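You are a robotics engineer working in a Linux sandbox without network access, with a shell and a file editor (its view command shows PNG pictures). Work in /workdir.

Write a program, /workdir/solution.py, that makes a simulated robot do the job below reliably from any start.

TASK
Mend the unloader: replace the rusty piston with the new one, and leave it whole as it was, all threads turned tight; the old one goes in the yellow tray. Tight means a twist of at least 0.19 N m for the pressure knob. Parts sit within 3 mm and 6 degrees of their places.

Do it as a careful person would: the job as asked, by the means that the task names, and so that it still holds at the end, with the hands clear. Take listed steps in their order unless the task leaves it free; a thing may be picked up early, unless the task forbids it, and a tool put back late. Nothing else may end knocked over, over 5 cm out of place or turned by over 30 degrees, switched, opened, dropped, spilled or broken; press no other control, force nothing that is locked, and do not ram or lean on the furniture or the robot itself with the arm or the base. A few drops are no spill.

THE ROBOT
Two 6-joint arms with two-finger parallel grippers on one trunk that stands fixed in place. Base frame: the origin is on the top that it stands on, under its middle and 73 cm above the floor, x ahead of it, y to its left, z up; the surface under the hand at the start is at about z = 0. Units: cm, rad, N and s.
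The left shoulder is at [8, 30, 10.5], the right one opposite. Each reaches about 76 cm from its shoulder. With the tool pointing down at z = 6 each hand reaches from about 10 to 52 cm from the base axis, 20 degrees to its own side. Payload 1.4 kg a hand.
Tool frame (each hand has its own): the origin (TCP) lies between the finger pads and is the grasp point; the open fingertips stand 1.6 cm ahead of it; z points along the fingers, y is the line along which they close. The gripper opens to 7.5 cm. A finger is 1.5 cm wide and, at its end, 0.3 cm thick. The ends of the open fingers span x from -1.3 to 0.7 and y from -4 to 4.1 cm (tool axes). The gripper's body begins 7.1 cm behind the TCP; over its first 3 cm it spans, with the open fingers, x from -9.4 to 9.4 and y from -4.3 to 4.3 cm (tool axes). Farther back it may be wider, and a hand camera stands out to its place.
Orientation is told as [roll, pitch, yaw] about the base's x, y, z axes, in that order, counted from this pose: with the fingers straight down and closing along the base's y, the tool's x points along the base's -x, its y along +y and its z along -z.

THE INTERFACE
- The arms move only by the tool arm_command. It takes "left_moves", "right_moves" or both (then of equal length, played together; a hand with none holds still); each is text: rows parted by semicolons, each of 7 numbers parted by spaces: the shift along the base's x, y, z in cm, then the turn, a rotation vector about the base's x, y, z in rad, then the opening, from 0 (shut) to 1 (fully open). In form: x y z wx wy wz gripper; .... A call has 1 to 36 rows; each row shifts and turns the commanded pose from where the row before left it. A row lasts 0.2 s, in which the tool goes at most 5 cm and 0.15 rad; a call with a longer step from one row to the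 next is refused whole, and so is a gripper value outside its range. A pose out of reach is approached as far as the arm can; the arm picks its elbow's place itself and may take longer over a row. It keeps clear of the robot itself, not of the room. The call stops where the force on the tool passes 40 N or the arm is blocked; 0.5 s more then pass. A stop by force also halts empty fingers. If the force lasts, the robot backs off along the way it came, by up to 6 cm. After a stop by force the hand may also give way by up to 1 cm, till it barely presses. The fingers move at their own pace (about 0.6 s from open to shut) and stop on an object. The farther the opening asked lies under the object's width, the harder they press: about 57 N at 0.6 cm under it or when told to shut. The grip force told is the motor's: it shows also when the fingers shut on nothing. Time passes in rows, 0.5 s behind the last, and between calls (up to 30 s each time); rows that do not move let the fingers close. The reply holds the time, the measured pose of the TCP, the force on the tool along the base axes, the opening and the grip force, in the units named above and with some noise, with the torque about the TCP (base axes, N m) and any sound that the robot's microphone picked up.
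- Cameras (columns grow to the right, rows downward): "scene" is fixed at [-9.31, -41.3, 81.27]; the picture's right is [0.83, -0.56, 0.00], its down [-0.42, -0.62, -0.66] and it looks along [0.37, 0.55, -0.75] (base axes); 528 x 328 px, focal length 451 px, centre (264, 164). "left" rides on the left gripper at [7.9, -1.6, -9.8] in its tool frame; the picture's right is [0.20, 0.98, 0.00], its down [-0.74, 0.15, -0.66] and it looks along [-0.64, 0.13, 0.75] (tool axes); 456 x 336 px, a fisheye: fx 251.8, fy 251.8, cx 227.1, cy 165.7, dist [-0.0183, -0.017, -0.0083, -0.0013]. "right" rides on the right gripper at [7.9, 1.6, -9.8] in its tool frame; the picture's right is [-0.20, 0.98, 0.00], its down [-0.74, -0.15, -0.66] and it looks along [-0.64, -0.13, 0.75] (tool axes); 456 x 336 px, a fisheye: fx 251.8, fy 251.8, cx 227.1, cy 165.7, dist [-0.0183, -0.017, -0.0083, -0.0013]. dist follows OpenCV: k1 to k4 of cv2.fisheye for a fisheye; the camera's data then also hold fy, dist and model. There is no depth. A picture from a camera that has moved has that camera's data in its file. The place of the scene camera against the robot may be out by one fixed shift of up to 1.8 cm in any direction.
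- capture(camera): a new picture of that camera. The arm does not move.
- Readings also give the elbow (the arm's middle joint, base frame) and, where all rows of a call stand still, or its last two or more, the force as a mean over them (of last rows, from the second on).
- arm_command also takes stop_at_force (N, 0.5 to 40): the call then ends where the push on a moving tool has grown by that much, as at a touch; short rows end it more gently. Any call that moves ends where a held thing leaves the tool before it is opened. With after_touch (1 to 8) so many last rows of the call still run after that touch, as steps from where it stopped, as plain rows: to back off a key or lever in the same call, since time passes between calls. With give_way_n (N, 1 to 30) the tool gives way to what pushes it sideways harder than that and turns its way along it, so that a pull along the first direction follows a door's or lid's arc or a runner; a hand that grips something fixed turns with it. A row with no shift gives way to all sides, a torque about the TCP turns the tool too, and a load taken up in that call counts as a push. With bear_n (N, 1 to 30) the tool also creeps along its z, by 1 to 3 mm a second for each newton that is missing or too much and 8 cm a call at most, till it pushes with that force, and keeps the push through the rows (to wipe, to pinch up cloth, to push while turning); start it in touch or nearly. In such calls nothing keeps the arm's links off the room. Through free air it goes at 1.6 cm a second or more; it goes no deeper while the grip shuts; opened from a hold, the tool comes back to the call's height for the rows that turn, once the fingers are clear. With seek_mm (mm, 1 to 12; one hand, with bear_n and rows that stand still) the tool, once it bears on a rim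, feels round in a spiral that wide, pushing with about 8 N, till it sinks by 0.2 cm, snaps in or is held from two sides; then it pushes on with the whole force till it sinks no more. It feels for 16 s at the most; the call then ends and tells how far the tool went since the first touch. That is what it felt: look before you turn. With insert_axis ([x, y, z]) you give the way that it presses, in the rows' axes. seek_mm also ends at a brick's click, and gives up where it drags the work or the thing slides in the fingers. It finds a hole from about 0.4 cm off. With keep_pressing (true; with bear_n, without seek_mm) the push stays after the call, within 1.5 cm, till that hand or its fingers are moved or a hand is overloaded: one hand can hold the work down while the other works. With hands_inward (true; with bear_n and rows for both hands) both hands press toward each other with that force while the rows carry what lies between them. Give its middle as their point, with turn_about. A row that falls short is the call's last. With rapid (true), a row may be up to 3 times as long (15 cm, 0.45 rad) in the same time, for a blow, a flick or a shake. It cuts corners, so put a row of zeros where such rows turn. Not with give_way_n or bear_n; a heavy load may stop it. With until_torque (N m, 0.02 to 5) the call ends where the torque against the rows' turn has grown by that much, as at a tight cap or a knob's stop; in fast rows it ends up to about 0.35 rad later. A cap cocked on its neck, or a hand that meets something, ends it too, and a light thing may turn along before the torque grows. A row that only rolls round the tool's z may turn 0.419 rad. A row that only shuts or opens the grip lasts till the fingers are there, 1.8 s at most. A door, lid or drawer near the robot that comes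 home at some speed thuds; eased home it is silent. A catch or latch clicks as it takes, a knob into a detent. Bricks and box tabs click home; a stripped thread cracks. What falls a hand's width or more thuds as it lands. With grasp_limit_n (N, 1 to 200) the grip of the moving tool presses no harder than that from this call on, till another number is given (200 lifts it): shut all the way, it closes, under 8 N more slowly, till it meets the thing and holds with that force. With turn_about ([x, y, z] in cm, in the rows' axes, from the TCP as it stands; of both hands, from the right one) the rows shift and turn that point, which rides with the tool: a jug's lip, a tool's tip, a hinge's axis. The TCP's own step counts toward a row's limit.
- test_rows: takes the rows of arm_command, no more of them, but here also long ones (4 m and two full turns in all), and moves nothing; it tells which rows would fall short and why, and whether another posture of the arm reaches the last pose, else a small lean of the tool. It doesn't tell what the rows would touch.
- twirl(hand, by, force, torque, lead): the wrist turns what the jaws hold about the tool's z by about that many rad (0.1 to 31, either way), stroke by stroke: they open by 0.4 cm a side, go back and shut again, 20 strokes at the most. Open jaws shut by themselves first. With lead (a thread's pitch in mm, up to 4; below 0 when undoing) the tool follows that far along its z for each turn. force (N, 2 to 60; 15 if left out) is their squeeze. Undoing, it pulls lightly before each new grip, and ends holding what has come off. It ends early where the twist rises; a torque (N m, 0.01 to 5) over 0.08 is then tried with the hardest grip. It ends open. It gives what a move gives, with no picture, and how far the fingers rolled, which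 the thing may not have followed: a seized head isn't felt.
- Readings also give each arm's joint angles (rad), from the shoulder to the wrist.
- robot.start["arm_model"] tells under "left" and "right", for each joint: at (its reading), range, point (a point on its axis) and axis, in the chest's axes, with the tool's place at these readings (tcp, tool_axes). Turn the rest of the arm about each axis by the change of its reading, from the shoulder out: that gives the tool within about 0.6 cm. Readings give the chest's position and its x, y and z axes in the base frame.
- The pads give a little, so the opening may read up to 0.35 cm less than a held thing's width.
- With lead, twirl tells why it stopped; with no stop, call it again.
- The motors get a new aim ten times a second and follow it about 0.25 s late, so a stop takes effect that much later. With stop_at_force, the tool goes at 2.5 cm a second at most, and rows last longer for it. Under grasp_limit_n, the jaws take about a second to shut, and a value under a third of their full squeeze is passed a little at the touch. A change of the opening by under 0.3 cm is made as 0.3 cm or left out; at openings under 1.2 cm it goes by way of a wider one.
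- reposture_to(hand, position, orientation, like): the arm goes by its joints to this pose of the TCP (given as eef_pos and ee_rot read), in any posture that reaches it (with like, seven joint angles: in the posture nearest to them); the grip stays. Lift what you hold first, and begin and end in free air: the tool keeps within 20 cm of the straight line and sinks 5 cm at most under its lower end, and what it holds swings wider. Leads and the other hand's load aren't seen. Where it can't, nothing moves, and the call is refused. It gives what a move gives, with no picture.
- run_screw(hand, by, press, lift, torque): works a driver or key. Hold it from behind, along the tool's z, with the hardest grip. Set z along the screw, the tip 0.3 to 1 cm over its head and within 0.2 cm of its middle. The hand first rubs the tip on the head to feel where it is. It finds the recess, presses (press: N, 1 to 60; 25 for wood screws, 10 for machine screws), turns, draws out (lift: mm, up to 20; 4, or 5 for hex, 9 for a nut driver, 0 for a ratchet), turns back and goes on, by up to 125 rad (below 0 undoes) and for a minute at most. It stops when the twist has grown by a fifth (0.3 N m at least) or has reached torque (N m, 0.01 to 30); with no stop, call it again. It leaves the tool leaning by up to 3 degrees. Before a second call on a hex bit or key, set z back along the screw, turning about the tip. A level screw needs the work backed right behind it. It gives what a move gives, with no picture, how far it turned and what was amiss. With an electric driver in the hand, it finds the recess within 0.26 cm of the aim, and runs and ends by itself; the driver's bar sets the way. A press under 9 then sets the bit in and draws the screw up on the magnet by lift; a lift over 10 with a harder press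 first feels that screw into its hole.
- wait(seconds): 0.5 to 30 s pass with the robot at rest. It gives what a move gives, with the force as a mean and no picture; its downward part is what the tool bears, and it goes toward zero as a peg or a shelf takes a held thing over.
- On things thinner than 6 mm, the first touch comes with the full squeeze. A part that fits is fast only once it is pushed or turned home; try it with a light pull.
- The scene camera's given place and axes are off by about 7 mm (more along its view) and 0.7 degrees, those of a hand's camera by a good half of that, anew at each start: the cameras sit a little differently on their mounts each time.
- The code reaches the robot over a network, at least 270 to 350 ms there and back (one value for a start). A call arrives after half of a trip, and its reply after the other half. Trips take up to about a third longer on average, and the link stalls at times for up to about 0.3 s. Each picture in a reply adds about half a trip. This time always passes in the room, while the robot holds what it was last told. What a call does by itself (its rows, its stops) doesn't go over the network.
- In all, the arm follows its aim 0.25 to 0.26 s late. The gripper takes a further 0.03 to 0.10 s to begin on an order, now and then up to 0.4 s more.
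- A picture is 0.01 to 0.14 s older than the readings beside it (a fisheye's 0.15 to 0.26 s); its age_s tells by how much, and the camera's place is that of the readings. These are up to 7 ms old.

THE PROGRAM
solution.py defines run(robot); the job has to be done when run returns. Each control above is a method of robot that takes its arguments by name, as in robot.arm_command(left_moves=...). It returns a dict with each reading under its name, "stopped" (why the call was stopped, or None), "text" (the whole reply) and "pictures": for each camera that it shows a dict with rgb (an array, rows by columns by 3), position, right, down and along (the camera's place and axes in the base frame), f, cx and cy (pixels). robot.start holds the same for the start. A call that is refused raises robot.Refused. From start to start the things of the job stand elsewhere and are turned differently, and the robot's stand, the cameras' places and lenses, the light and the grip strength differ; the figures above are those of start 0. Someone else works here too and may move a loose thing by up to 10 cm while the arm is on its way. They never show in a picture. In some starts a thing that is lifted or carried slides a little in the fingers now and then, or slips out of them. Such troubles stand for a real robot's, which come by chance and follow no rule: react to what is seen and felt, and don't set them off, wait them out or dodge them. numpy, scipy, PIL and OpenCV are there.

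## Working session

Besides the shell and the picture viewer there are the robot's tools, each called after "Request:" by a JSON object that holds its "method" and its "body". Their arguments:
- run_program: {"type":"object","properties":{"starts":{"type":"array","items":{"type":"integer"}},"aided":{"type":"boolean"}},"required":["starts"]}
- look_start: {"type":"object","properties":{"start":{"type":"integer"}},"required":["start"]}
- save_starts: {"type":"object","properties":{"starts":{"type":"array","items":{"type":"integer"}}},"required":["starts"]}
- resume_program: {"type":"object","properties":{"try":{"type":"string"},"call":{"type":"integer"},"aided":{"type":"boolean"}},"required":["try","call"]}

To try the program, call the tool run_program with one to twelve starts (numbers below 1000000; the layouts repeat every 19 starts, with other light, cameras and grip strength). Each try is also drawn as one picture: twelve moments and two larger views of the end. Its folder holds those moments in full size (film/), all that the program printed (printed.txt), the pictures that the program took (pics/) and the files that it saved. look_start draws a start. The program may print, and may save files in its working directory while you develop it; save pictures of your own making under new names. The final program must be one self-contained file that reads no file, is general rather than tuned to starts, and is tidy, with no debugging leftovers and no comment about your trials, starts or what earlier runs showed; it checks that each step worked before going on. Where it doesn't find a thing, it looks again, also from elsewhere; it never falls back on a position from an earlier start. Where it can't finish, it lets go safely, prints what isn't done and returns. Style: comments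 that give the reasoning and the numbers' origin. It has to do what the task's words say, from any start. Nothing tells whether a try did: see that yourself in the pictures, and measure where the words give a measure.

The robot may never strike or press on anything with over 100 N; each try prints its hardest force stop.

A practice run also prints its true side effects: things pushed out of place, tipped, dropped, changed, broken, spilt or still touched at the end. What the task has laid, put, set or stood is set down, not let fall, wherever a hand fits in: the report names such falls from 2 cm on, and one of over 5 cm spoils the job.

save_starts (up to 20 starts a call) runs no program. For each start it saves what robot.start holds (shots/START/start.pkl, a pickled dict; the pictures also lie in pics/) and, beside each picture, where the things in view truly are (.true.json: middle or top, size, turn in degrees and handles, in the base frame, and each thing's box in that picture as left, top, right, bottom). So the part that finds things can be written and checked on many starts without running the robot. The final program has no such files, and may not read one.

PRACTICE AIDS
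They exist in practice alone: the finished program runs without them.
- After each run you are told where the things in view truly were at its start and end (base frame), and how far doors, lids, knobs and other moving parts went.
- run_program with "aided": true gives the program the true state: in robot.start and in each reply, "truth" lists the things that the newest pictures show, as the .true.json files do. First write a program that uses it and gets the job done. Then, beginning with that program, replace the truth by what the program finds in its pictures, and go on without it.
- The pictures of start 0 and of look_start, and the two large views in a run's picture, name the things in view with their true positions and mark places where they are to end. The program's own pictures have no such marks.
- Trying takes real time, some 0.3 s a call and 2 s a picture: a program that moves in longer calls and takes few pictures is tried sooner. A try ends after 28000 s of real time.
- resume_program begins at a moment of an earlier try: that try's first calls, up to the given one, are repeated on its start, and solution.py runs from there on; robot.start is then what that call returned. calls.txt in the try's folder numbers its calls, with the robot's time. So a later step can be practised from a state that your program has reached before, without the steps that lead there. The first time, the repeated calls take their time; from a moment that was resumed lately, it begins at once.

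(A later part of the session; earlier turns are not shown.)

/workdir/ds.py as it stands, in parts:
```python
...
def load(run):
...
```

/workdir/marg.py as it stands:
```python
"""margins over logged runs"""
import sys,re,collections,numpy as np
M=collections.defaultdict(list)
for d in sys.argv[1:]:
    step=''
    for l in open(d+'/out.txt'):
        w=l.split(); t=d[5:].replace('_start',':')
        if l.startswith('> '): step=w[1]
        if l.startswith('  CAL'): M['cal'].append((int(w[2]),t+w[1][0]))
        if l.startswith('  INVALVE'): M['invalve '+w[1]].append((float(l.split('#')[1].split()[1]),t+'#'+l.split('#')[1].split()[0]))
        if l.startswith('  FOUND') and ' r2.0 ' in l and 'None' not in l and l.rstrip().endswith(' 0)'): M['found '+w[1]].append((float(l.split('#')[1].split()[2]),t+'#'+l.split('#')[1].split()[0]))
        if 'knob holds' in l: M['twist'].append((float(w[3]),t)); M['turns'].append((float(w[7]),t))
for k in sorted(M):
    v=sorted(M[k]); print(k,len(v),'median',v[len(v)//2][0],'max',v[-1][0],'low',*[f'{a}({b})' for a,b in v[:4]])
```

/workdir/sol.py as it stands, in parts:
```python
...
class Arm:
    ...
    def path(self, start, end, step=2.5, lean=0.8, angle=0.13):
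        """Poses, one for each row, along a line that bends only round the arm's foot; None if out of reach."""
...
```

Request:
{"method": "run_program", "body": {"starts": [141,168,169,170,171,172,173,174,176,178,180,182], "aided": true}}

```text
start 141: the program ran to its end; ended at 562 s after 357 calls; force stops 0; side effects: none; picture: runs/042_start141/film.png
truly, at the start (base frame, cm): new piston middle [37.0, -9.5, 2.2], turned 72.0 degrees; pressure knob middle [29.5, -3.0, 7.4], turned -90.0 degrees; green spray tip middle [37.3, 26.5, 2.1], turned -90.0 degrees; red spray tip middle [32.9, 26.5, 2.1], turned -90.0 degrees; nozzle cone middle [30.5, -33.0, 3.4], turned -90.0 degrees; black spray tip middle [28.5, 26.5, 2.1], turned -90.0 degrees; rotor middle [33.5, -41.0, 1.9], turned -90.0 degrees; white spray tip middle [24.1, 26.5, 2.1], turned -90.0 degrees; control panel middle [32.0, 46.5, 2.3], turned -90.0 degrees; gauze filter middle [24.5, -41.0, 1.3], turned -90.0 degrees; hour meter middle [18.5, 34.0, 1.3], turned -102.0 degrees; leaflet middle [57.9, 46.5, 13.3], turned -90.0 degrees; nozzle inlet body middle [30.5, -52.0, 2.2], turned -90.0 degrees; yellow tray middle [20.1, -16.1, 1.1], turned -68.0 degrees; pressure gauge middle [18.3, 42.0, 1.4], turned -65.0 degrees; leaflet middle [57.9, -52.0, 13.3], turned -90.0 degrees
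truly, at the end (base frame, cm): new piston middle [29.5, -3.0, 5.2], turned 87.0 degrees; pressure knob middle [29.5, -3.0, 7.4], turned 64.0 degrees; rusty piston middle [19.8, -16.4, 2.6], turned -87.0 degrees; scrap top [20.1, -16.1, 0.4], turned -68.0 degrees; hour meter middle [18.5, 34.0, 1.3], turned -102.0 degrees; nozzle cone middle [30.5, -33.0, 3.4], turned -90.0 degrees; gauze filter middle [24.5, -41.0, 1.3], turned -90.0 degrees; rotor middle [33.5, -41.0, 1.9], turned -90.0 degrees; control panel middle [32.0, 46.5, 2.3], turned -90.0 degrees; yellow tray middle [20.1, -16.1, 1.1], turned -68.0 degrees; nozzle inlet body middle [30.5, -52.0, 2.2], turned -90.0 degrees; leaflet middle [57.9, 46.5, 13.3], turned -90.0 degrees; leaflet middle [57.9, -52.0, 13.3], turned -90.0 degrees; leaflet middle [51.1, -3.2, 13.3], turned -87.0 degrees
['Done: the new piston is in the valve and the rusty one in the tray.', 'END', 'cpu 42 t 562.0 calls 357']

start 168: the program ran to its end; ended at 567 s after 360 calls; force stops 0; side effects: none; picture: runs/042_start168/film.png
truly, at the start (base frame, cm): new piston middle [22.2, 11.9, 2.2], turned -51.0 degrees; pressure knob middle [29.5, -3.0, 7.4], turned -90.0 degrees; scrap top [18.5, -10.3, 0.4], turned -78.0 degrees; green spray tip middle [37.3, 26.5, 2.1], turned -90.0 degrees; red spray tip middle [32.9, 26.5, 2.1], turned -90.0 degrees; nozzle cone middle [30.5, -33.0, 3.4], turned -90.0 degrees; black spray tip middle [28.5, 26.5, 2.1], turned -90.0 degrees; rotor middle [33.5, -41.0, 1.9], turned -90.0 degrees; white spray tip middle [24.1, 26.5, 2.1], turned -90.0 degrees; control panel middle [32.0, 46.5, 2.3], turned -90.0 degrees; gauze filter middle [24.5, -41.0, 1.3],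 turned -90.0 degrees; hour meter middle [18.5, 34.0, 1.3], turned -102.0 degrees; leaflet middle [57.9, 46.5, 13.3], turned -90.0 degrees; nozzle inlet body middle [30.5, -52.0, 2.2], turned -90.0 degrees; pressure gauge middle [18.3, 42.0, 1.4], turned -65.0 degrees; leaflet middle [57.9, -52.0, 13.3], turned -90.0 degrees
truly, at the end (base frame, cm): new piston middle [29.5, -3.0, 5.2], turned -71.0 degrees; pressure knob middle [29.5, -3.0, 7.4], turned 68.0 degrees; rusty piston middle [18.5, -10.6, 2.6], turned -81.0 degrees; scrap top [18.5, -10.3, 0.4], turned -78.0 degrees; nozzle cone middle [30.5, -33.0, 3.4], turned -90.0 degrees; black spray tip middle [28.5, 26.5, 2.1], turned -90.0 degrees; gauze filter middle [24.5, -41.0, 1.3], turned -90.0 degrees; rotor middle [33.5, -41.0, 1.9], turned -90.0 degrees; nozzle inlet body middle [30.5, -52.0, 2.2], turned -90.0 degrees; yellow tray middle [18.5, -10.3, 1.1], turned -78.0 degrees; leaflet middle [57.9, 46.5, 13.3], turned -90.0 degrees; leaflet middle [57.9, -52.0, 13.3], turned -90.0 degrees; leaflet middle [51.1, -2.8, 13.3], turned -92.0 degrees
['Done: the new piston is in the valve and the rusty one in the tray.', 'END', 'cpu 29 t 566.6 calls 360']

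start 169: the program ran to its end; ended at 564 s after 350 calls; force stops 0; side effects: none; picture: runs/042_start169/film.png
truly, at the start (base frame, cm): new piston middle [25.0, -9.2, 2.2], turned 63.0 degrees; pressure knob middle [29.5, -3.0, 7.4], turned -90.0 degrees; scrap top [32.8, 14.8, 0.4], turned -148.0 degrees; green spray tip middle [37.3, 26.5, 2.1], turned -90.0 degrees; red spray tip middle [32.9, 26.5, 2.1], turned -90.0 degrees; nozzle cone middle [30.5, -33.0, 3.4], turned -90.0 degrees; black spray tip middle [28.5, 26.5, 2.1], turned -90.0 degrees; rotor middle [33.5, -41.0, 1.9], turned -90.0 degrees; white spray tip middle [24.1, 26.5, 2.1], turned -90.0 degrees; yellow tray middle [32.8, 14.8, 1.1], turned -148.0 degrees; control panel middle [32.0, 46.5, 2.3], turned -90.0 degrees; gauze filter middle [24.5, -41.0, 1.3], turned -90.0 degrees; yellow spray tip middle [19.7, 26.5, 2.1], turned -90.0 degrees; hour meter middle [18.5, 34.0, 1.3], turned -102.0 degrees; leaflet middle [57.9, 46.5, 13.3], turned -90.0 degrees; nozzle inlet body middle [30.5, -52.0, 2.2], turned -90.0 degrees
truly, at the end (base frame, cm): new piston middle [29.5, -3.0, 5.2], turned 63.0 degrees; pressure knob middle [29.5, -3.0, 7.4], turned 100.0 degrees; rusty piston middle [32.5, 11.6, 2.6], turned -47.0 degrees; scrap top [32.8, 14.8, 0.4], turned -148.0 degrees; hour meter middle [18.5, 34.0, 1.3], turned -102.0 degrees; yellow spray tip middle [19.7, 26.5, 2.1], turned -90.0 degrees; white spray tip middle [24.1, 26.5, 2.1], turned -90.0 degrees; nozzle cone middle [30.5, -33.0, 3.4], turned -90.0 degrees; black spray tip middle [28.5, 26.5, 2.1], turned -90.0 degrees; pressure gauge middle [18.3, 42.0, 1.4], turned -65.0 degrees;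 gauze filter middle [24.5, -41.0, 1.3], turned -90.0 degrees; red spray tip middle [32.9, 26.5, 2.1], turned -90.0 degrees; rotor middle [33.5, -41.0, 1.9], turned -90.0 degrees; soap knob middle [18.8, 48.9, 0.9], turned -130.0 degrees; control panel middle [32.0, 46.5, 2.3], turned -90.0 degrees; green spray tip middle [37.3, 26.5, 2.1], turned -90.0 degrees
['Done: the new piston is in the valve and the rusty one in the tray.', 'END', 'cpu 32 t 564.3 calls 350']

start 170: the program ran to its end; ended at 578 s after 370 calls; force stops 0; side effects: none; picture: runs/042_start170/film.png
truly, at the start (base frame, cm): new piston middle [32.8, -9.6, 2.2], turned 102.0 degrees; pressure knob middle [34.5, 2.0, 7.4], turned -90.0 degrees; scrap top [22.3, -2.6, 0.4], turned -93.0 degrees; red spray tip middle [37.9, 31.5, 2.1], turned -90.0 degrees; green spray tip middle [42.3, 31.5, 2.1], turned -90.0 degrees; nozzle cone middle [35.5, -28.0, 3.4], turned -90.0 degrees; black spray tip middle [33.5, 31.5, 2.1], turned -90.0 degrees; rotor middle [38.5, -36.0, 1.9], turned -90.0 degrees; white spray tip middle [29.1, 31.5, 2.1], turned -90.0 degrees; gauze filter middle [29.5, -36.0, 1.3], turned -90.0 degrees; yellow spray tip middle [24.7, 31.5, 2.1], turned -90.0 degrees; nozzle inlet body middle [35.5, -47.0, 2.2], turned -90.0 degrees; hour meter middle [23.5, 39.0, 1.3], turned -102.0 degrees; control panel middle [37.0, 51.5, 2.3], turned -90.0 degrees; pressure gauge middle [23.3, 47.0, 1.4], turned -65.0 degrees; leaflet middle [57.6, 6.9, 13.3], turned -94.0 degrees
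truly, at the end (base frame, cm): pressure knob middle [34.5, 2.0, 7.4], turned 58.0 degrees; rusty piston middle [22.4, -2.4, 2.6], turned 149.0 degrees; scrap top [22.3, -2.6, 0.4], turned -93.0 degrees; yellow spray tip middle [24.7, 31.5, 2.1], turned -90.0 degrees; white spray tip middle [29.1, 31.5, 2.1], turned -90.0 degrees; hour meter middle [23.5, 39.0, 1.3], turned -102.0 degrees; gauze filter middle [29.5, -36.0, 1.3], turned -90.0 degrees; black spray tip middle [33.5, 31.5, 2.1], turned -90.0 degrees; nozzle cone middle [35.5, -28.0, 3.4], turned -90.0 degrees; pressure gauge middle [23.3, 47.0, 1.4], turned -65.0 degrees; red spray tip middle [37.9, 31.5, 2.1], turned -90.0 degrees; rotor middle [38.5, -36.0, 1.9], turned -90.0 degrees; nozzle inlet body middle [35.5, -47.0, 2.2], turned -90.0 degrees; green spray tip middle [42.3, 31.5, 2.1], turned -90.0 degrees; soap knob middle [23.8, 53.9, 0.9], turned -130.0 degrees; control panel middle [37.0, 51.5, 2.3], turned -90.0 degrees
['Done: the new piston is in the valve and the rusty one in the tray.', 'END', 'cpu 31 t 577.5 calls 370']

start 171: the program ran to its end; ended at 590 s after 369 calls; force stops 0; side effects: none; picture: runs/042_start171/film.png
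truly, at the start (base frame, cm): new piston middle [38.5, 5.2, 2.2], turned -63.0 degrees; pressure knob middle [29.5, 2.0, 7.4], turned -90.0 degrees; scrap top [16.3, -1.6, 0.4], turned 167.0 degrees; green spray tip middle [37.3, 31.5, 2.1], turned -90.0 degrees; red spray tip middle [32.9, 31.5, 2.1], turned -90.0 degrees; nozzle cone middle [30.5, -28.0, 3.4], turned -90.0 degrees; rotor middle [33.5, -36.0, 1.9], turned -90.0 degrees; black spray tip middle [28.5, 31.5, 2.1], turned -90.0 degrees; white spray tip middle [24.1, 31.5, 2.1], turned -90.0 degrees; gauze filter middle [24.5, -36.0, 1.3], turned -90.0 degrees; yellow spray tip middle [19.7, 31.5, 2.1], turned -90.0 degrees; nozzle inlet body middle [30.5, -47.0, 2.2], turned -90.0 degrees; control panel middle [32.0, 51.5, 2.3], turned -90.0 degrees; leaflet middle [57.9, -47.0, 13.3], turned -90.0 degrees; hour meter middle [18.5, 39.0, 1.3], turned -102.0 degrees; leaflet middle [57.9, 51.5, 13.3], turned -90.0 degrees
truly, at the end (base frame, cm): pressure knob middle [29.5, 2.0, 7.4], turned 115.0 degrees; rusty piston middle [16.3, -1.7, 2.6], turned -103.0 degrees; scrap top [16.3, -1.6, 0.4], turned 167.0 degrees; yellow spray tip middle [19.7, 31.5, 2.1], turned -90.0 degrees; white spray tip middle [24.1, 31.5, 2.1], turned -90.0 degrees; gauze filter middle [24.5, -36.0, 1.3], turned -90.0 degrees; black spray tip middle [28.5, 31.5, 2.1], turned -90.0 degrees; nozzle cone middle [30.5, -28.0, 3.4], turned -90.0 degrees; red spray tip middle [32.9, 31.5, 2.1], turned -90.0 degrees; rotor middle [33.5, -36.0, 1.9], turned -90.0 degrees; green spray tip middle [37.3, 31.5, 2.1], turned -90.0 degrees; nozzle inlet body middle [30.5, -47.0, 2.2], turned -90.0 degrees; control panel middle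 [32.0, 51.5, 2.3], turned -90.0 degrees; yellow tray middle [16.3, -1.6, 1.1], turned 167.0 degrees; leaflet middle [57.9, -47.0, 13.3], turned -90.0 degrees; leaflet middle [57.9, 51.5, 13.3], turned -90.0 degrees
['Done: the new piston is in the valve and the rusty one in the tray.', 'END', 'cpu 41 t 589.4 calls 369']

start 172: the program ran to its end; ended at 587 s after 369 calls; force stops 0; side effects: none; picture: runs/042_start172/film.png
truly, at the start (base frame, cm): new piston middle [26.3, -2.5, 2.2], turned 46.0 degrees; pressure knob middle [34.5, 2.0, 7.4], turned -90.0 degrees; scrap top [34.5, -13.8, 0.4], turned -59.0 degrees; red spray tip middle [37.9, 31.5, 2.1], turned -90.0 degrees; green spray tip middle [42.3, 31.5, 2.1], turned -90.0 degrees; nozzle cone middle [35.5, -28.0, 3.4], turned -90.0 degrees; black spray tip middle [33.5, 31.5, 2.1], turned -90.0 degrees; rotor middle [38.5, -36.0, 1.9], turned -90.0 degrees; white spray tip middle [29.1, 31.5, 2.1], turned -90.0 degrees; gauze filter middle [29.5, -36.0, 1.3], turned -90.0 degrees; yellow spray tip middle [24.7, 31.5, 2.1], turned -90.0 degrees; yellow tray middle [34.5, -13.8, 1.1], turned -59.0 degrees; nozzle inlet body middle [35.5, -47.0, 2.2], turned -90.0 degrees; hour meter middle [23.5, 39.0, 1.3], turned -102.0 degrees; control panel middle [37.0, 51.5, 2.3], turned -90.0 degrees; pressure gauge middle [23.3, 47.0, 1.4], turned -65.0 degrees
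truly, at the end (base frame, cm): pressure knob middle [34.5, 2.0, 7.4], turned 58.0 degrees; rusty piston middle [34.8, -14.0, 2.6], turned -102.0 degrees; scrap top [34.5, -13.8, 0.4], turned -59.0 degrees; yellow spray tip middle [24.7, 31.5, 2.1], turned -90.0 degrees; white spray tip middle [29.1, 31.5, 2.1], turned -90.0 degrees; hour meter middle [23.5, 39.0, 1.3], turned -102.0 degrees; gauze filter middle [29.5, -36.0, 1.3], turned -90.0 degrees; black spray tip middle [33.5, 31.5, 2.1], turned -90.0 degrees; nozzle cone middle [35.5, -28.0, 3.4], turned -90.0 degrees; pressure gauge middle [23.3, 47.0, 1.4], turned -65.0 degrees; red spray tip middle [37.9, 31.5, 2.1], turned -90.0 degrees; rotor middle [38.5, -36.0, 1.9], turned -90.0 degrees; green spray tip middle [42.3, 31.5, 2.1], turned -90.0 degrees; nozzle inlet body middle [35.5, -47.0, 2.2], turned -90.0 degrees; soap knob middle [23.8, 53.9, 0.9], turned -130.0 degrees; control panel middle [37.0, 51.5, 2.3], turned -90.0 degrees
['Done: the new piston is in the valve and the rusty one in the tray.', 'END', 'cpu 33 t 586.6 calls 369']

start 173: the program ran to its end; ended at 561 s after 348 calls; force stops 0; side effects: none; picture: runs/042_start173/film.png
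truly, at the start (base frame, cm): new piston middle [19.6, 20.4, 2.2], turned 55.0 degrees; pressure knob middle [34.5, 7.0, 7.4], turned -90.0 degrees; scrap top [24.4, -5.8, 0.4], turned -85.0 degrees; rotor middle [38.5, -31.0, 1.9], turned -90.0 degrees; red spray tip middle [37.9, 36.5, 2.1], turned -90.0 degrees; green spray tip middle [42.3, 36.5, 2.1], turned -90.0 degrees; nozzle cone middle [35.5, -23.0, 3.4], turned -90.0 degrees; black spray tip middle [33.5, 36.5, 2.1], turned -90.0 degrees; gauze filter middle [29.5, -31.0, 1.3], turned -90.0 degrees; white spray tip middle [29.1, 36.5, 2.1], turned -90.0 degrees; nozzle inlet body middle [35.5, -42.0, 2.2], turned -90.0 degrees; yellow spray tip middle [24.7, 36.5, 2.1], turned -90.0 degrees; hour meter middle [23.5, 44.0, 1.3], turned -102.0 degrees; leaflet middle [62.9, -42.0, 13.3], turned -90.0 degrees; control panel middle [37.0, 56.5, 2.3], turned -90.0 degrees; leaflet middle [57.5, 6.8, 13.3], turned -86.0 degrees
truly, at the end (base frame, cm): pressure knob middle [34.5, 7.0, 7.4], turned 61.0 degrees; rusty piston middle [24.6, -6.0, 2.6], turned -174.0 degrees; scrap top [24.4, -5.8, 0.4], turned -85.0 degrees; yellow spray tip middle [24.7, 36.5, 2.1], turned -90.0 degrees; white spray tip middle [29.1, 36.5, 2.1], turned -90.0 degrees; gauze filter middle [29.5, -31.0, 1.3], turned -90.0 degrees; hour meter middle [23.5, 44.0, 1.3], turned -102.0 degrees; black spray tip middle [33.5, 36.5, 2.1], turned -90.0 degrees; red spray tip middle [37.9, 36.5, 2.1], turned -90.0 degrees; nozzle cone middle [35.5, -23.0, 3.4], turned -90.0 degrees; nozzle inlet body middle [35.5, -42.0, 2.2], turned -90.0 degrees; rotor middle [38.5, -31.0, 1.9], turned -90.0 degrees; pressure gauge middle [23.3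, 52.0, 1.4], turned -65.0 degrees; green spray tip middle [42.3, 36.5, 2.1], turned -90.0 degrees; soap knob middle [23.8, 58.9, 0.9], turned -130.0 degrees; control panel middle [37.0, 56.5, 2.3], turned -90.0 degrees
['Done: the new piston is in the valve and the rusty one in the tray.', 'END', 'cpu 30 t 561.2 calls 348']

start 174: the program ran to its end; ended at 587 s after 355 calls; force stops 0; side effects: none; picture: runs/042_start174/film.png
truly, at the start (base frame, cm): new piston middle [29.6, -9.5, 2.2], turned 134.0 degrees; pressure knob middle [34.5, 2.0, 7.4], turned -90.0 degrees; scrap top [19.3, 7.3, 0.4], turned 152.0 degrees; red spray tip middle [37.9, 31.5, 2.1], turned -90.0 degrees; green spray tip middle [42.3, 31.5, 2.1], turned -90.0 degrees; black spray tip middle [33.5, 31.5, 2.1], turned -90.0 degrees; nozzle cone middle [35.5, -28.0, 3.4], turned -90.0 degrees; rotor middle [38.5, -36.0, 1.9], turned -90.0 degrees; white spray tip middle [29.1, 31.5, 2.1], turned -90.0 degrees; gauze filter middle [29.5, -36.0, 1.3], turned -90.0 degrees; yellow spray tip middle [24.7, 31.5, 2.1], turned -90.0 degrees; hour meter middle [23.5, 39.0, 1.3], turned -102.0 degrees; nozzle inlet body middle [35.5, -47.0, 2.2], turned -90.0 degrees; control panel middle [37.0, 51.5, 2.3], turned -90.0 degrees; pressure gauge middle [23.3, 47.0, 1.4], turned -65.0 degrees; leaflet middle [52.3, 7.2, 13.3], turned -90.0 degrees
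truly, at the end (base frame, cm): pressure knob middle [34.5, 2.0, 7.4], turned 52.0 degrees; rusty piston middle [19.4, 7.6, 2.6], turned -88.0 degrees; scrap top [19.3, 7.3, 0.4], turned 152.0 degrees; yellow spray tip middle [24.7, 31.5, 2.1], turned -90.0 degrees; white spray tip middle [29.1, 31.5, 2.1], turned -90.0 degrees; hour meter middle [23.5, 39.0, 1.3], turned -102.0 degrees; gauze filter middle [29.5, -36.0, 1.3], turned -90.0 degrees; black spray tip middle [33.5, 31.5, 2.1], turned -90.0 degrees; nozzle cone middle [35.5, -28.0, 3.4], turned -90.0 degrees; pressure gauge middle [23.3, 47.0, 1.4], turned -65.0 degrees; red spray tip middle [37.9, 31.5, 2.1], turned -90.0 degrees; rotor middle [38.5, -36.0, 1.9], turned -90.0 degrees; green spray tip middle [42.3, 31.5, 2.1], turned -90.0 degrees; nozzle inlet body middle [35.5, -47.0, 2.2], turned -90.0 degrees; soap knob middle [23.8, 53.9, 0.9], turned -130.0 degrees; control panel middle [37.0, 51.5, 2.3], turned -90.0 degrees
['Done: the new piston is in the valve and the rusty one in the tray.', 'END', 'cpu 30 t 586.9 calls 355']

start 176: the program ran to its end; ended at 562 s after 339 calls; force stops 0; side effects: none; picture: runs/042_start176/film.png
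truly, at the start (base frame, cm): new piston middle [23.0, 24.1, 2.2], turned -2.0 degrees; pressure knob middle [19.5, 12.0, 7.4], turned -90.0 degrees; scrap top [17.2, -4.7, 0.4], turned -97.0 degrees; green spray tip middle [27.3, 41.5, 2.1], turned -90.0 degrees; leaflet middle [47.9, -37.0, 13.3], turned -90.0 degrees; red spray tip middle [22.9, 41.5, 2.1], turned -90.0 degrees; rotor middle [23.5, -26.0, 1.9], turned -90.0 degrees; leaflet middle [38.5, 13.0, 13.3], turned -91.0 degrees; black spray tip middle [18.5, 41.5, 2.1], turned -90.0 degrees; nozzle cone middle [20.5, -18.0, 3.4], turned -90.0 degrees; white spray tip middle [14.1, 41.5, 2.1], turned -90.0 degrees; nozzle inlet body middle [20.5, -37.0, 2.2], turned -90.0 degrees; yellow tray middle [17.2, -4.7, 1.1], turned -97.0 degrees; hour meter middle [8.5, 49.0, 1.3], turned -102.0 degrees; control panel middle [22.0, 61.5, 2.3], turned -90.0 degrees; leaflet middle [47.9, 61.5, 13.3], turned -90.0 degrees
truly, at the end (base frame, cm): pressure knob middle [19.5, 12.0, 7.4], turned 120.0 degrees; rusty piston middle [17.5, -5.6, 2.6], turned -111.0 degrees; scrap top [17.2, -4.7, 0.4], turned -97.0 degrees; nozzle inlet body middle [20.5, -37.0, 2.2], turned -90.0 degrees; red spray tip middle [22.9, 41.5, 2.1], turned -90.0 degrees; black spray tip middle [18.5, 41.5, 2.1], turned -90.0 degrees; rotor middle [23.5, -26.0, 1.9], turned -90.0 degrees; green spray tip middle [27.3, 41.5, 2.1], turned -90.0 degrees; white spray tip middle [14.1, 41.5, 2.1], turned -90.0 degrees; gauze filter middle [14.5, -26.0, 1.3], turned -90.0 degrees; yellow spray tip middle [9.7, 41.5, 2.1], turned -90.0 degrees; nozzle cone middle [20.5, -18.0, 3.4], turned -90.0 degrees; hour meter middle [8.5, 49.0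, 1.3], turned -102.0 degrees; leaflet middle [38.5, 13.0, 13.3], turned -91.0 degrees; leaflet middle [47.9, -37.0, 13.3], turned -90.0 degrees; pressure gauge middle [8.3, 57.0, 1.4], turned -65.0 degrees
['Done: the new piston is in the valve and the rusty one in the tray.', 'END', 'cpu 28 t 562.1 calls 339']

start 178: the program ran to its end; ended at 572 s after 354 calls; force stops 0; side effects: none; picture: runs/042_start178/film.png
truly, at the start (base frame, cm): new piston middle [28.5, 26.9, 2.2], turned -143.0 degrees; pressure knob middle [29.5, 12.0, 7.4], turned -90.0 degrees; scrap top [38.0, 17.6, 0.4], turned 14.0 degrees; rotor middle [33.5, -26.0, 1.9], turned -90.0 degrees; green spray tip middle [37.3, 41.5, 2.1], turned -90.0 degrees; nozzle inlet body middle [30.5, -37.0, 2.2], turned -90.0 degrees; yellow tray middle [38.0, 17.6, 1.1], turned 14.0 degrees; red spray tip middle [32.9, 41.5, 2.1], turned -90.0 degrees; nozzle cone middle [30.5, -18.0, 3.4], turned -90.0 degrees; black spray tip middle [28.5, 41.5, 2.1], turned -90.0 degrees; gauze filter middle [24.5, -26.0, 1.3], turned -90.0 degrees; leaflet middle [57.9, -37.0, 13.3], turned -90.0 degrees; white spray tip middle [24.1, 41.5, 2.1], turned -90.0 degrees; leaflet middle [56.2, 14.5, 13.3], turned -90.0 degrees; yellow spray tip middle [19.7, 41.5, 2.1], turned -90.0 degrees; hour meter middle [18.5, 49.0, 1.3], turned -102.0 degrees
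truly, at the end (base frame, cm): pressure knob middle [29.5, 12.0, 7.4], turned 85.0 degrees; rusty piston middle [39.3, 17.4, 2.6], turned -47.0 degrees; scrap top [38.0, 17.6, 0.4], turned 14.0 degrees; yellow spray tip middle [19.7, 41.5, 2.1], turned -90.0 degrees; white spray tip middle [24.1, 41.5, 2.1], turned -90.0 degrees; gauze filter middle [24.5, -26.0, 1.3], turned -90.0 degrees; black spray tip middle [28.5, 41.5, 2.1], turned -90.0 degrees; nozzle inlet body middle [30.5, -37.0, 2.2], turned -90.0 degrees; red spray tip middle [32.9, 41.5, 2.1], turned -90.0 degrees; rotor middle [33.5, -26.0, 1.9], turned -90.0 degrees; hour meter middle [18.5, 49.0, 1.3], turned -102.0 degrees; nozzle cone middle [30.5, -18.0, 3.4], turned -90.0 degrees; green spray tip middle [37.3, 41.5, 2.1], turned -90.0 degrees; yellow tray middle [38.0, 17.6, 1.1], turned 14.0 degrees; pressure gauge middle [18.3, 57.0, 1.4], turned -65.0 degrees; control panel middle [32.0, 61.5, 2.3], turned -90.0 degrees
['Done: the new piston is in the valve and the rusty one in the tray.', 'END', 'cpu 30 t 572.2 calls 354']

start 180: the program ran to its end; ended at 573 s after 352 calls; force stops 0; side effects: none; picture: runs/042_start180/film.png
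truly, at the start (base frame, cm): new piston middle [30.1, 21.5, 2.2], turned -157.0 degrees; pressure knob middle [29.5, 7.0, 7.4], turned -90.0 degrees; scrap top [19.4, -1.7, 0.4], turned -155.0 degrees; rotor middle [33.5, -31.0, 1.9], turned -90.0 degrees; black spray tip middle [28.5, 36.5, 2.1], turned -90.0 degrees; red spray tip middle [32.9, 36.5, 2.1], turned -90.0 degrees; white spray tip middle [24.1, 36.5, 2.1], turned -90.0 degrees; green spray tip middle [37.3, 36.5, 2.1], turned -90.0 degrees; nozzle cone middle [30.5, -23.0, 3.4], turned -90.0 degrees; yellow spray tip middle [19.7, 36.5, 2.1], turned -90.0 degrees; nozzle inlet body middle [30.5, -42.0, 2.2], turned -90.0 degrees; gauze filter middle [24.5, -31.0, 1.3], turned -90.0 degrees; leaflet middle [57.9, -42.0, 13.3], turned -90.0 degrees; hour meter middle [18.5, 44.0, 1.3], turned -102.0 degrees; pressure gauge middle [18.3, 52.0, 1.4], turned -65.0 degrees; control panel middle [32.0, 56.5, 2.3], turned -90.0 degrees
truly, at the end (base frame, cm): pressure knob middle [29.5, 7.0, 7.4], turned -162.0 degrees; rusty piston middle [19.6, -2.1, 2.6], turned -122.0 degrees; scrap top [19.4, -1.7, 0.4], turned -155.0 degrees; yellow spray tip middle [19.7, 36.5, 2.1], turned -90.0 degrees; white spray tip middle [24.1, 36.5, 2.1], turned -90.0 degrees; gauze filter middle [24.5, -31.0, 1.3], turned -90.0 degrees; black spray tip middle [28.5, 36.5, 2.1], turned -90.0 degrees; red spray tip middle [32.9, 36.5, 2.1], turned -90.0 degrees; hour meter middle [18.5, 44.0, 1.3], turned -102.0 degrees; nozzle cone middle [30.5, -23.0, 3.4], turned -90.0 degrees; rotor middle [33.5, -31.0, 1.9], turned -90.0 degrees; nozzle inlet body middle [30.5, -42.0, 2.2], turned -90.0 degrees; green spray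 tip middle [37.3, 36.5, 2.1], turned -90.0 degrees; pressure gauge middle [18.3, 52.0, 1.4], turned -65.0 degrees; control panel middle [32.0, 56.5, 2.3], turned -90.0 degrees; soap knob middle [18.8, 58.9, 0.9], turned -130.0 degrees
['Done: the new piston is in the valve and the rusty one in the tray.', 'END', 'cpu 29 t 573.1 calls 352']

start 182: the program ran to its end; ended at 573 s after 359 calls; force stops 0; side effects: none; picture: runs/042_start182/film.png
truly, at the start (base frame, cm): new piston middle [10.4, 17.2, 2.2], turned -50.0 degrees; pressure knob middle [24.5, 12.0, 7.4], turned -90.0 degrees; scrap top [20.9, -4.9, 0.4], turned -92.0 degrees; leaflet middle [52.9, -37.0, 13.3], turned -90.0 degrees; rotor middle [28.5, -26.0, 1.9], turned -90.0 degrees; green spray tip middle [32.3, 41.5, 2.1], turned -90.0 degrees; nozzle inlet body middle [25.5, -37.0, 2.2], turned -90.0 degrees; red spray tip middle [27.9, 41.5, 2.1], turned -90.0 degrees; nozzle cone middle [25.5, -18.0, 3.4], turned -90.0 degrees; leaflet middle [48.7, 11.0, 13.3], turned -98.0 degrees; black spray tip middle [23.5, 41.5, 2.1], turned -90.0 degrees; white spray tip middle [19.1, 41.5, 2.1], turned -90.0 degrees; yellow tray middle [20.9, -4.9, 1.1], turned -92.0 degrees; leaflet middle [52.9, 61.5, 13.3], turned -90.0 degrees; control panel middle [27.0, 61.5, 2.3], turned -90.0 degrees; pressure gauge middle [13.3, 57.0, 1.4], turned -65.0 degrees
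truly, at the end (base frame, cm): pressure knob middle [24.5, 12.0, 7.4], turned 92.0 degrees; rusty piston middle [21.1, -5.6, 2.6], turned -138.0 degrees; scrap top [20.9, -4.9, 0.4], turned -92.0 degrees; nozzle inlet body middle [25.5, -37.0, 2.2], turned -90.0 degrees; black spray tip middle [23.5, 41.5, 2.1], turned -90.0 degrees; white spray tip middle [19.1, 41.5, 2.1], turned -90.0 degrees; gauze filter middle [19.5, -26.0, 1.3], turned -90.0 degrees; red spray tip middle [27.9, 41.5, 2.1], turned -90.0 degrees; yellow spray tip middle [14.7, 41.5, 2.1], turned -90.0 degrees; rotor middle [28.5, -26.0, 1.9], turned -90.0 degrees; green spray tip middle [32.3, 41.5, 2.1], turned -90.0 degrees; nozzle cone middle [25.5, -18.0, 3.4], turned -90.0 degrees; hour meter middle [13.5, 49.0, 1.3], turned -102.0 degrees; pressure gauge middle [13.3, 57.0, 1.4], turned -65.0 degrees; control panel middle [27.0, 61.5, 2.3], turned -90.0 degrees; yellow tray middle [20.9, -4.9, 1.1], turned -92.0 degrees
['Done: the new piston is in the valve and the rusty one in the tray.', 'END', 'cpu 28 t 572.6 calls 359']
```

```bash
cd /workdir; python anom.py runs/042_start* | cut -c1-170 | grep -v "^runs.*wiggles 4 {'take': 8, 'park': 3, 'inse': 4}"; python marg.py runs/042_start* | cut -c1-150; grep -h "^The \|^Planning" runs/042*/out.txt | grep -v holds
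```

```text
     CAL left 5 of 6 dq
   scrap right rusty piston # |   HELD rusty piston #166  [-0.27  0.26  1.32] tilt 1 believed 0.1
     CAL left 5 of 6 dq
     CAL left 5 of 6 dq
runs/042_start171 wiggles 4 {'take': 9, 'park': 3, 'inse': 4} cpu 41 t 589.4 calls 369
   take_bench guide #220 t343 |   PART guide #224 [0.02 0.15 0.06] tilt 0 believed 0 CHANGED at [35.09 20.55  0.97]
runs/042_start172 wiggles 5 {'take': 8, 'park': 3, 'inse': 4} cpu 33 t 586.6 calls 369
   park left spring #109 t221 |   HELD spring #117  [0.26 0.01 0.45] tilt 1 believed 0.8
     TRAY err [ 0.41 -1.18] 5.235500450146787
   scrap left rusty piston #1 |   HELD rusty piston #158  [ 0.06 -0.1   0.44] tilt 1 believed 0.6
     TRAY err [ 0.19 -0.98] 0.23550045014678744
cal 24 median 6 max 6 low 5(042:141l) 5(042:168l) 5(042:169l) 6(042:141r)
found guide 49 median 0.98 max 1.0 low 0.78(042:174#222) 0.85(042:176#207) 0.86(042:141#154) 0.89(042:180#217)
found knob 48 median 0.88 max 0.98 low 0.66(042:173#280) 0.69(042:180#280) 0.7(042:141#285) 0.72(042:178#286)
found new 36 median 0.44 max 0.63 low 0.35(042:141#175) 0.38(042:141#177) 0.38(042:141#180) 0.38(042:178#172)
found rusty 12 median 0.98 max 1.0 low 0.7(042:169#173) 0.84(042:172#173) 0.94(042:173#169) 0.96(042:170#176)
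found spring 48 median 0.96 max 1.0 low 0.5(042:141#255) 0.5(042:174#255) 0.66(042:141#252) 0.71(042:174#252)
invalve guide 36 median 0.91 max 1.0 low 0.47(042:141#247) 0.48(042:176#235) 0.48(042:176#250) 0.5(042:176#251)
invalve knob 12 median 0.83 max 0.91 low 0.73(042:169#349) 0.76(042:141#356) 0.78(042:168#359) 0.81(042:182#358)
invalve new 36 median 0.73 max 0.93 low 0.44(042:170#214) 0.5(042:178#210) 0.53(042:176#200) 0.54(042:178#227)
invalve spring 36 median 0.92 max 1.0 low 0.69(042:141#277) 0.76(042:174#281) 0.83(042:176#261) 0.86(042:141#294)
turns 12 median 4.0 max 4.01 low 3.99(042:172) 3.99(042:176) 3.99(042:178) 3.99(042:182)
twist 12 median 0.77 max 0.82 low 0.67(042:170) 0.71(042:172) 0.74(042:168) 0.74(042:171)
```

```bash
cd /workdir && cat > t66.py <<'E'
import pickle,sys,glob,numpy as np,os
n=0
for run in sorted(glob.glob('runs/0[2-9]*_start*')):
    if not os.path.exists(run+'/log.pkl') or int(run[5:8]) not in (21,36,39,41,42) and int(run[5:8])<43: continue
    try: L=pickle.load(open(run+'/log.pkl','rb'))['log']
    except Exception: continue
    n+=1; last={}; shut=-1; hand=None
    for i,(nm,kw,o) in enumerate(L):
        if nm=='arm_command':
            s='left' if 'left_moves' in kw else 'right'; hand=np.array(o[s+'_eef_pos'])
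            if float(kw[s+'_moves'].split()[-1])==0:
                for k in last:
                    if np.linalg.norm(last[k][1][:2]-hand[:2])<3.5: last[k]=(last[k][0],last[k][1],True)
        if o.get('pictures') and o.get('truth'):
            for t in o['truth']:
                if t['name']=='leaflet' or 'centre' not in t: continue
                c=np.array(t['centre']); k=t['name']
                if k in last and not last[k][2] and np.linalg.norm(c-last[k][1])>1.5 and last[k][1][2]<3.2 and c[2]<3.2:
                    print(run[5:],k,'calls',last[k][0],i,last[k][1],'->',c,'hand now',hand)
                last[k]=(i,c,False)
print(n)
E
python t66.py
```

```text
021_start11 piston guide calls 183 186 [33.5 19.4  1.1] -> [35.8 28.2  1.1] hand now [33.41 18.8   2.74]
021_start6 pressure knob calls 186 188 [ 29.5 -14.8   3. ] -> [ 32.1 -20.1   3. ] hand now [ 21.84 -17.08   7.32]
036_start61 pressure knob calls 144 147 [24.  -3.2  3. ] -> [18.2  0.1  3. ] hand now [34.3  -3.11  9.78]
036_start66 piston guide calls 212 214 [11.5  8.5  1.1] -> [13.3 14.   1.1] hand now [11.48  8.41  5.14]
039_start113 pressure knob calls 220 223 [25.4  7.9  3. ] -> [19.9 12.   3. ] hand now [27.01 15.19  9.37]
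041_start103 piston guide calls 174 177 [ 34.  -16.3   1.1] -> [ 36.3 -21.6   1.1] hand now [36.82 -8.87  9.51]
042_start171 piston guide calls 222 224 [37.  12.4  1.1] -> [34.7 21.   1.1] hand now [37.34 12.28  4.97]
56
```

```bash
cd /workdir && ls && wc -l src/*
```

```text
__pycache__
aft.py
anom.py
build.py
cam.py
dev.py
ds.py
e1.py
ed.py
final_038.py
fing.pkl
fingM.pkl
fit.py
fits.pkl
fits2.pkl
harness.py
kin.py
marg.py
mont.py
o1.txt
o2.txt
old_60_job.txt
pics
runs
shots
sol.py
solution.py
solution_prev.py
src
start0
t1.py
t10.py
t11.py
t12.py
t2.py
t20.py
t21.py
t22.py
t23.py
t24.py
t25.py
t26.py
t27.py
t28.py
t29.py
t3.py
t30.py
t31.py
t32.py
t33.py
t34.py
t35.py
t4.py
t40.py
t41.py
t42.py
t43.py
t44.py
t45.py
t46.py
t47.py
t48.py
t49.py
t5.py
t50.py
t51.py
t52.py
t53.py
t54.py
t55.py
t56.py
t57.py
t58.py
t6.py
t60.py
t61.py
t62.py
t63.py
t64.py
t65.py
t66.py
t7.py
t8.py
t9.py
v
   328 src/10_basics.py
   220 src/20_view.py
   154 src/30_find.py
   309 src/40_arm.py
   260 src/50_bench.py
   173 src/55_plan.py
   609 src/60_job.py
  2053 total
```

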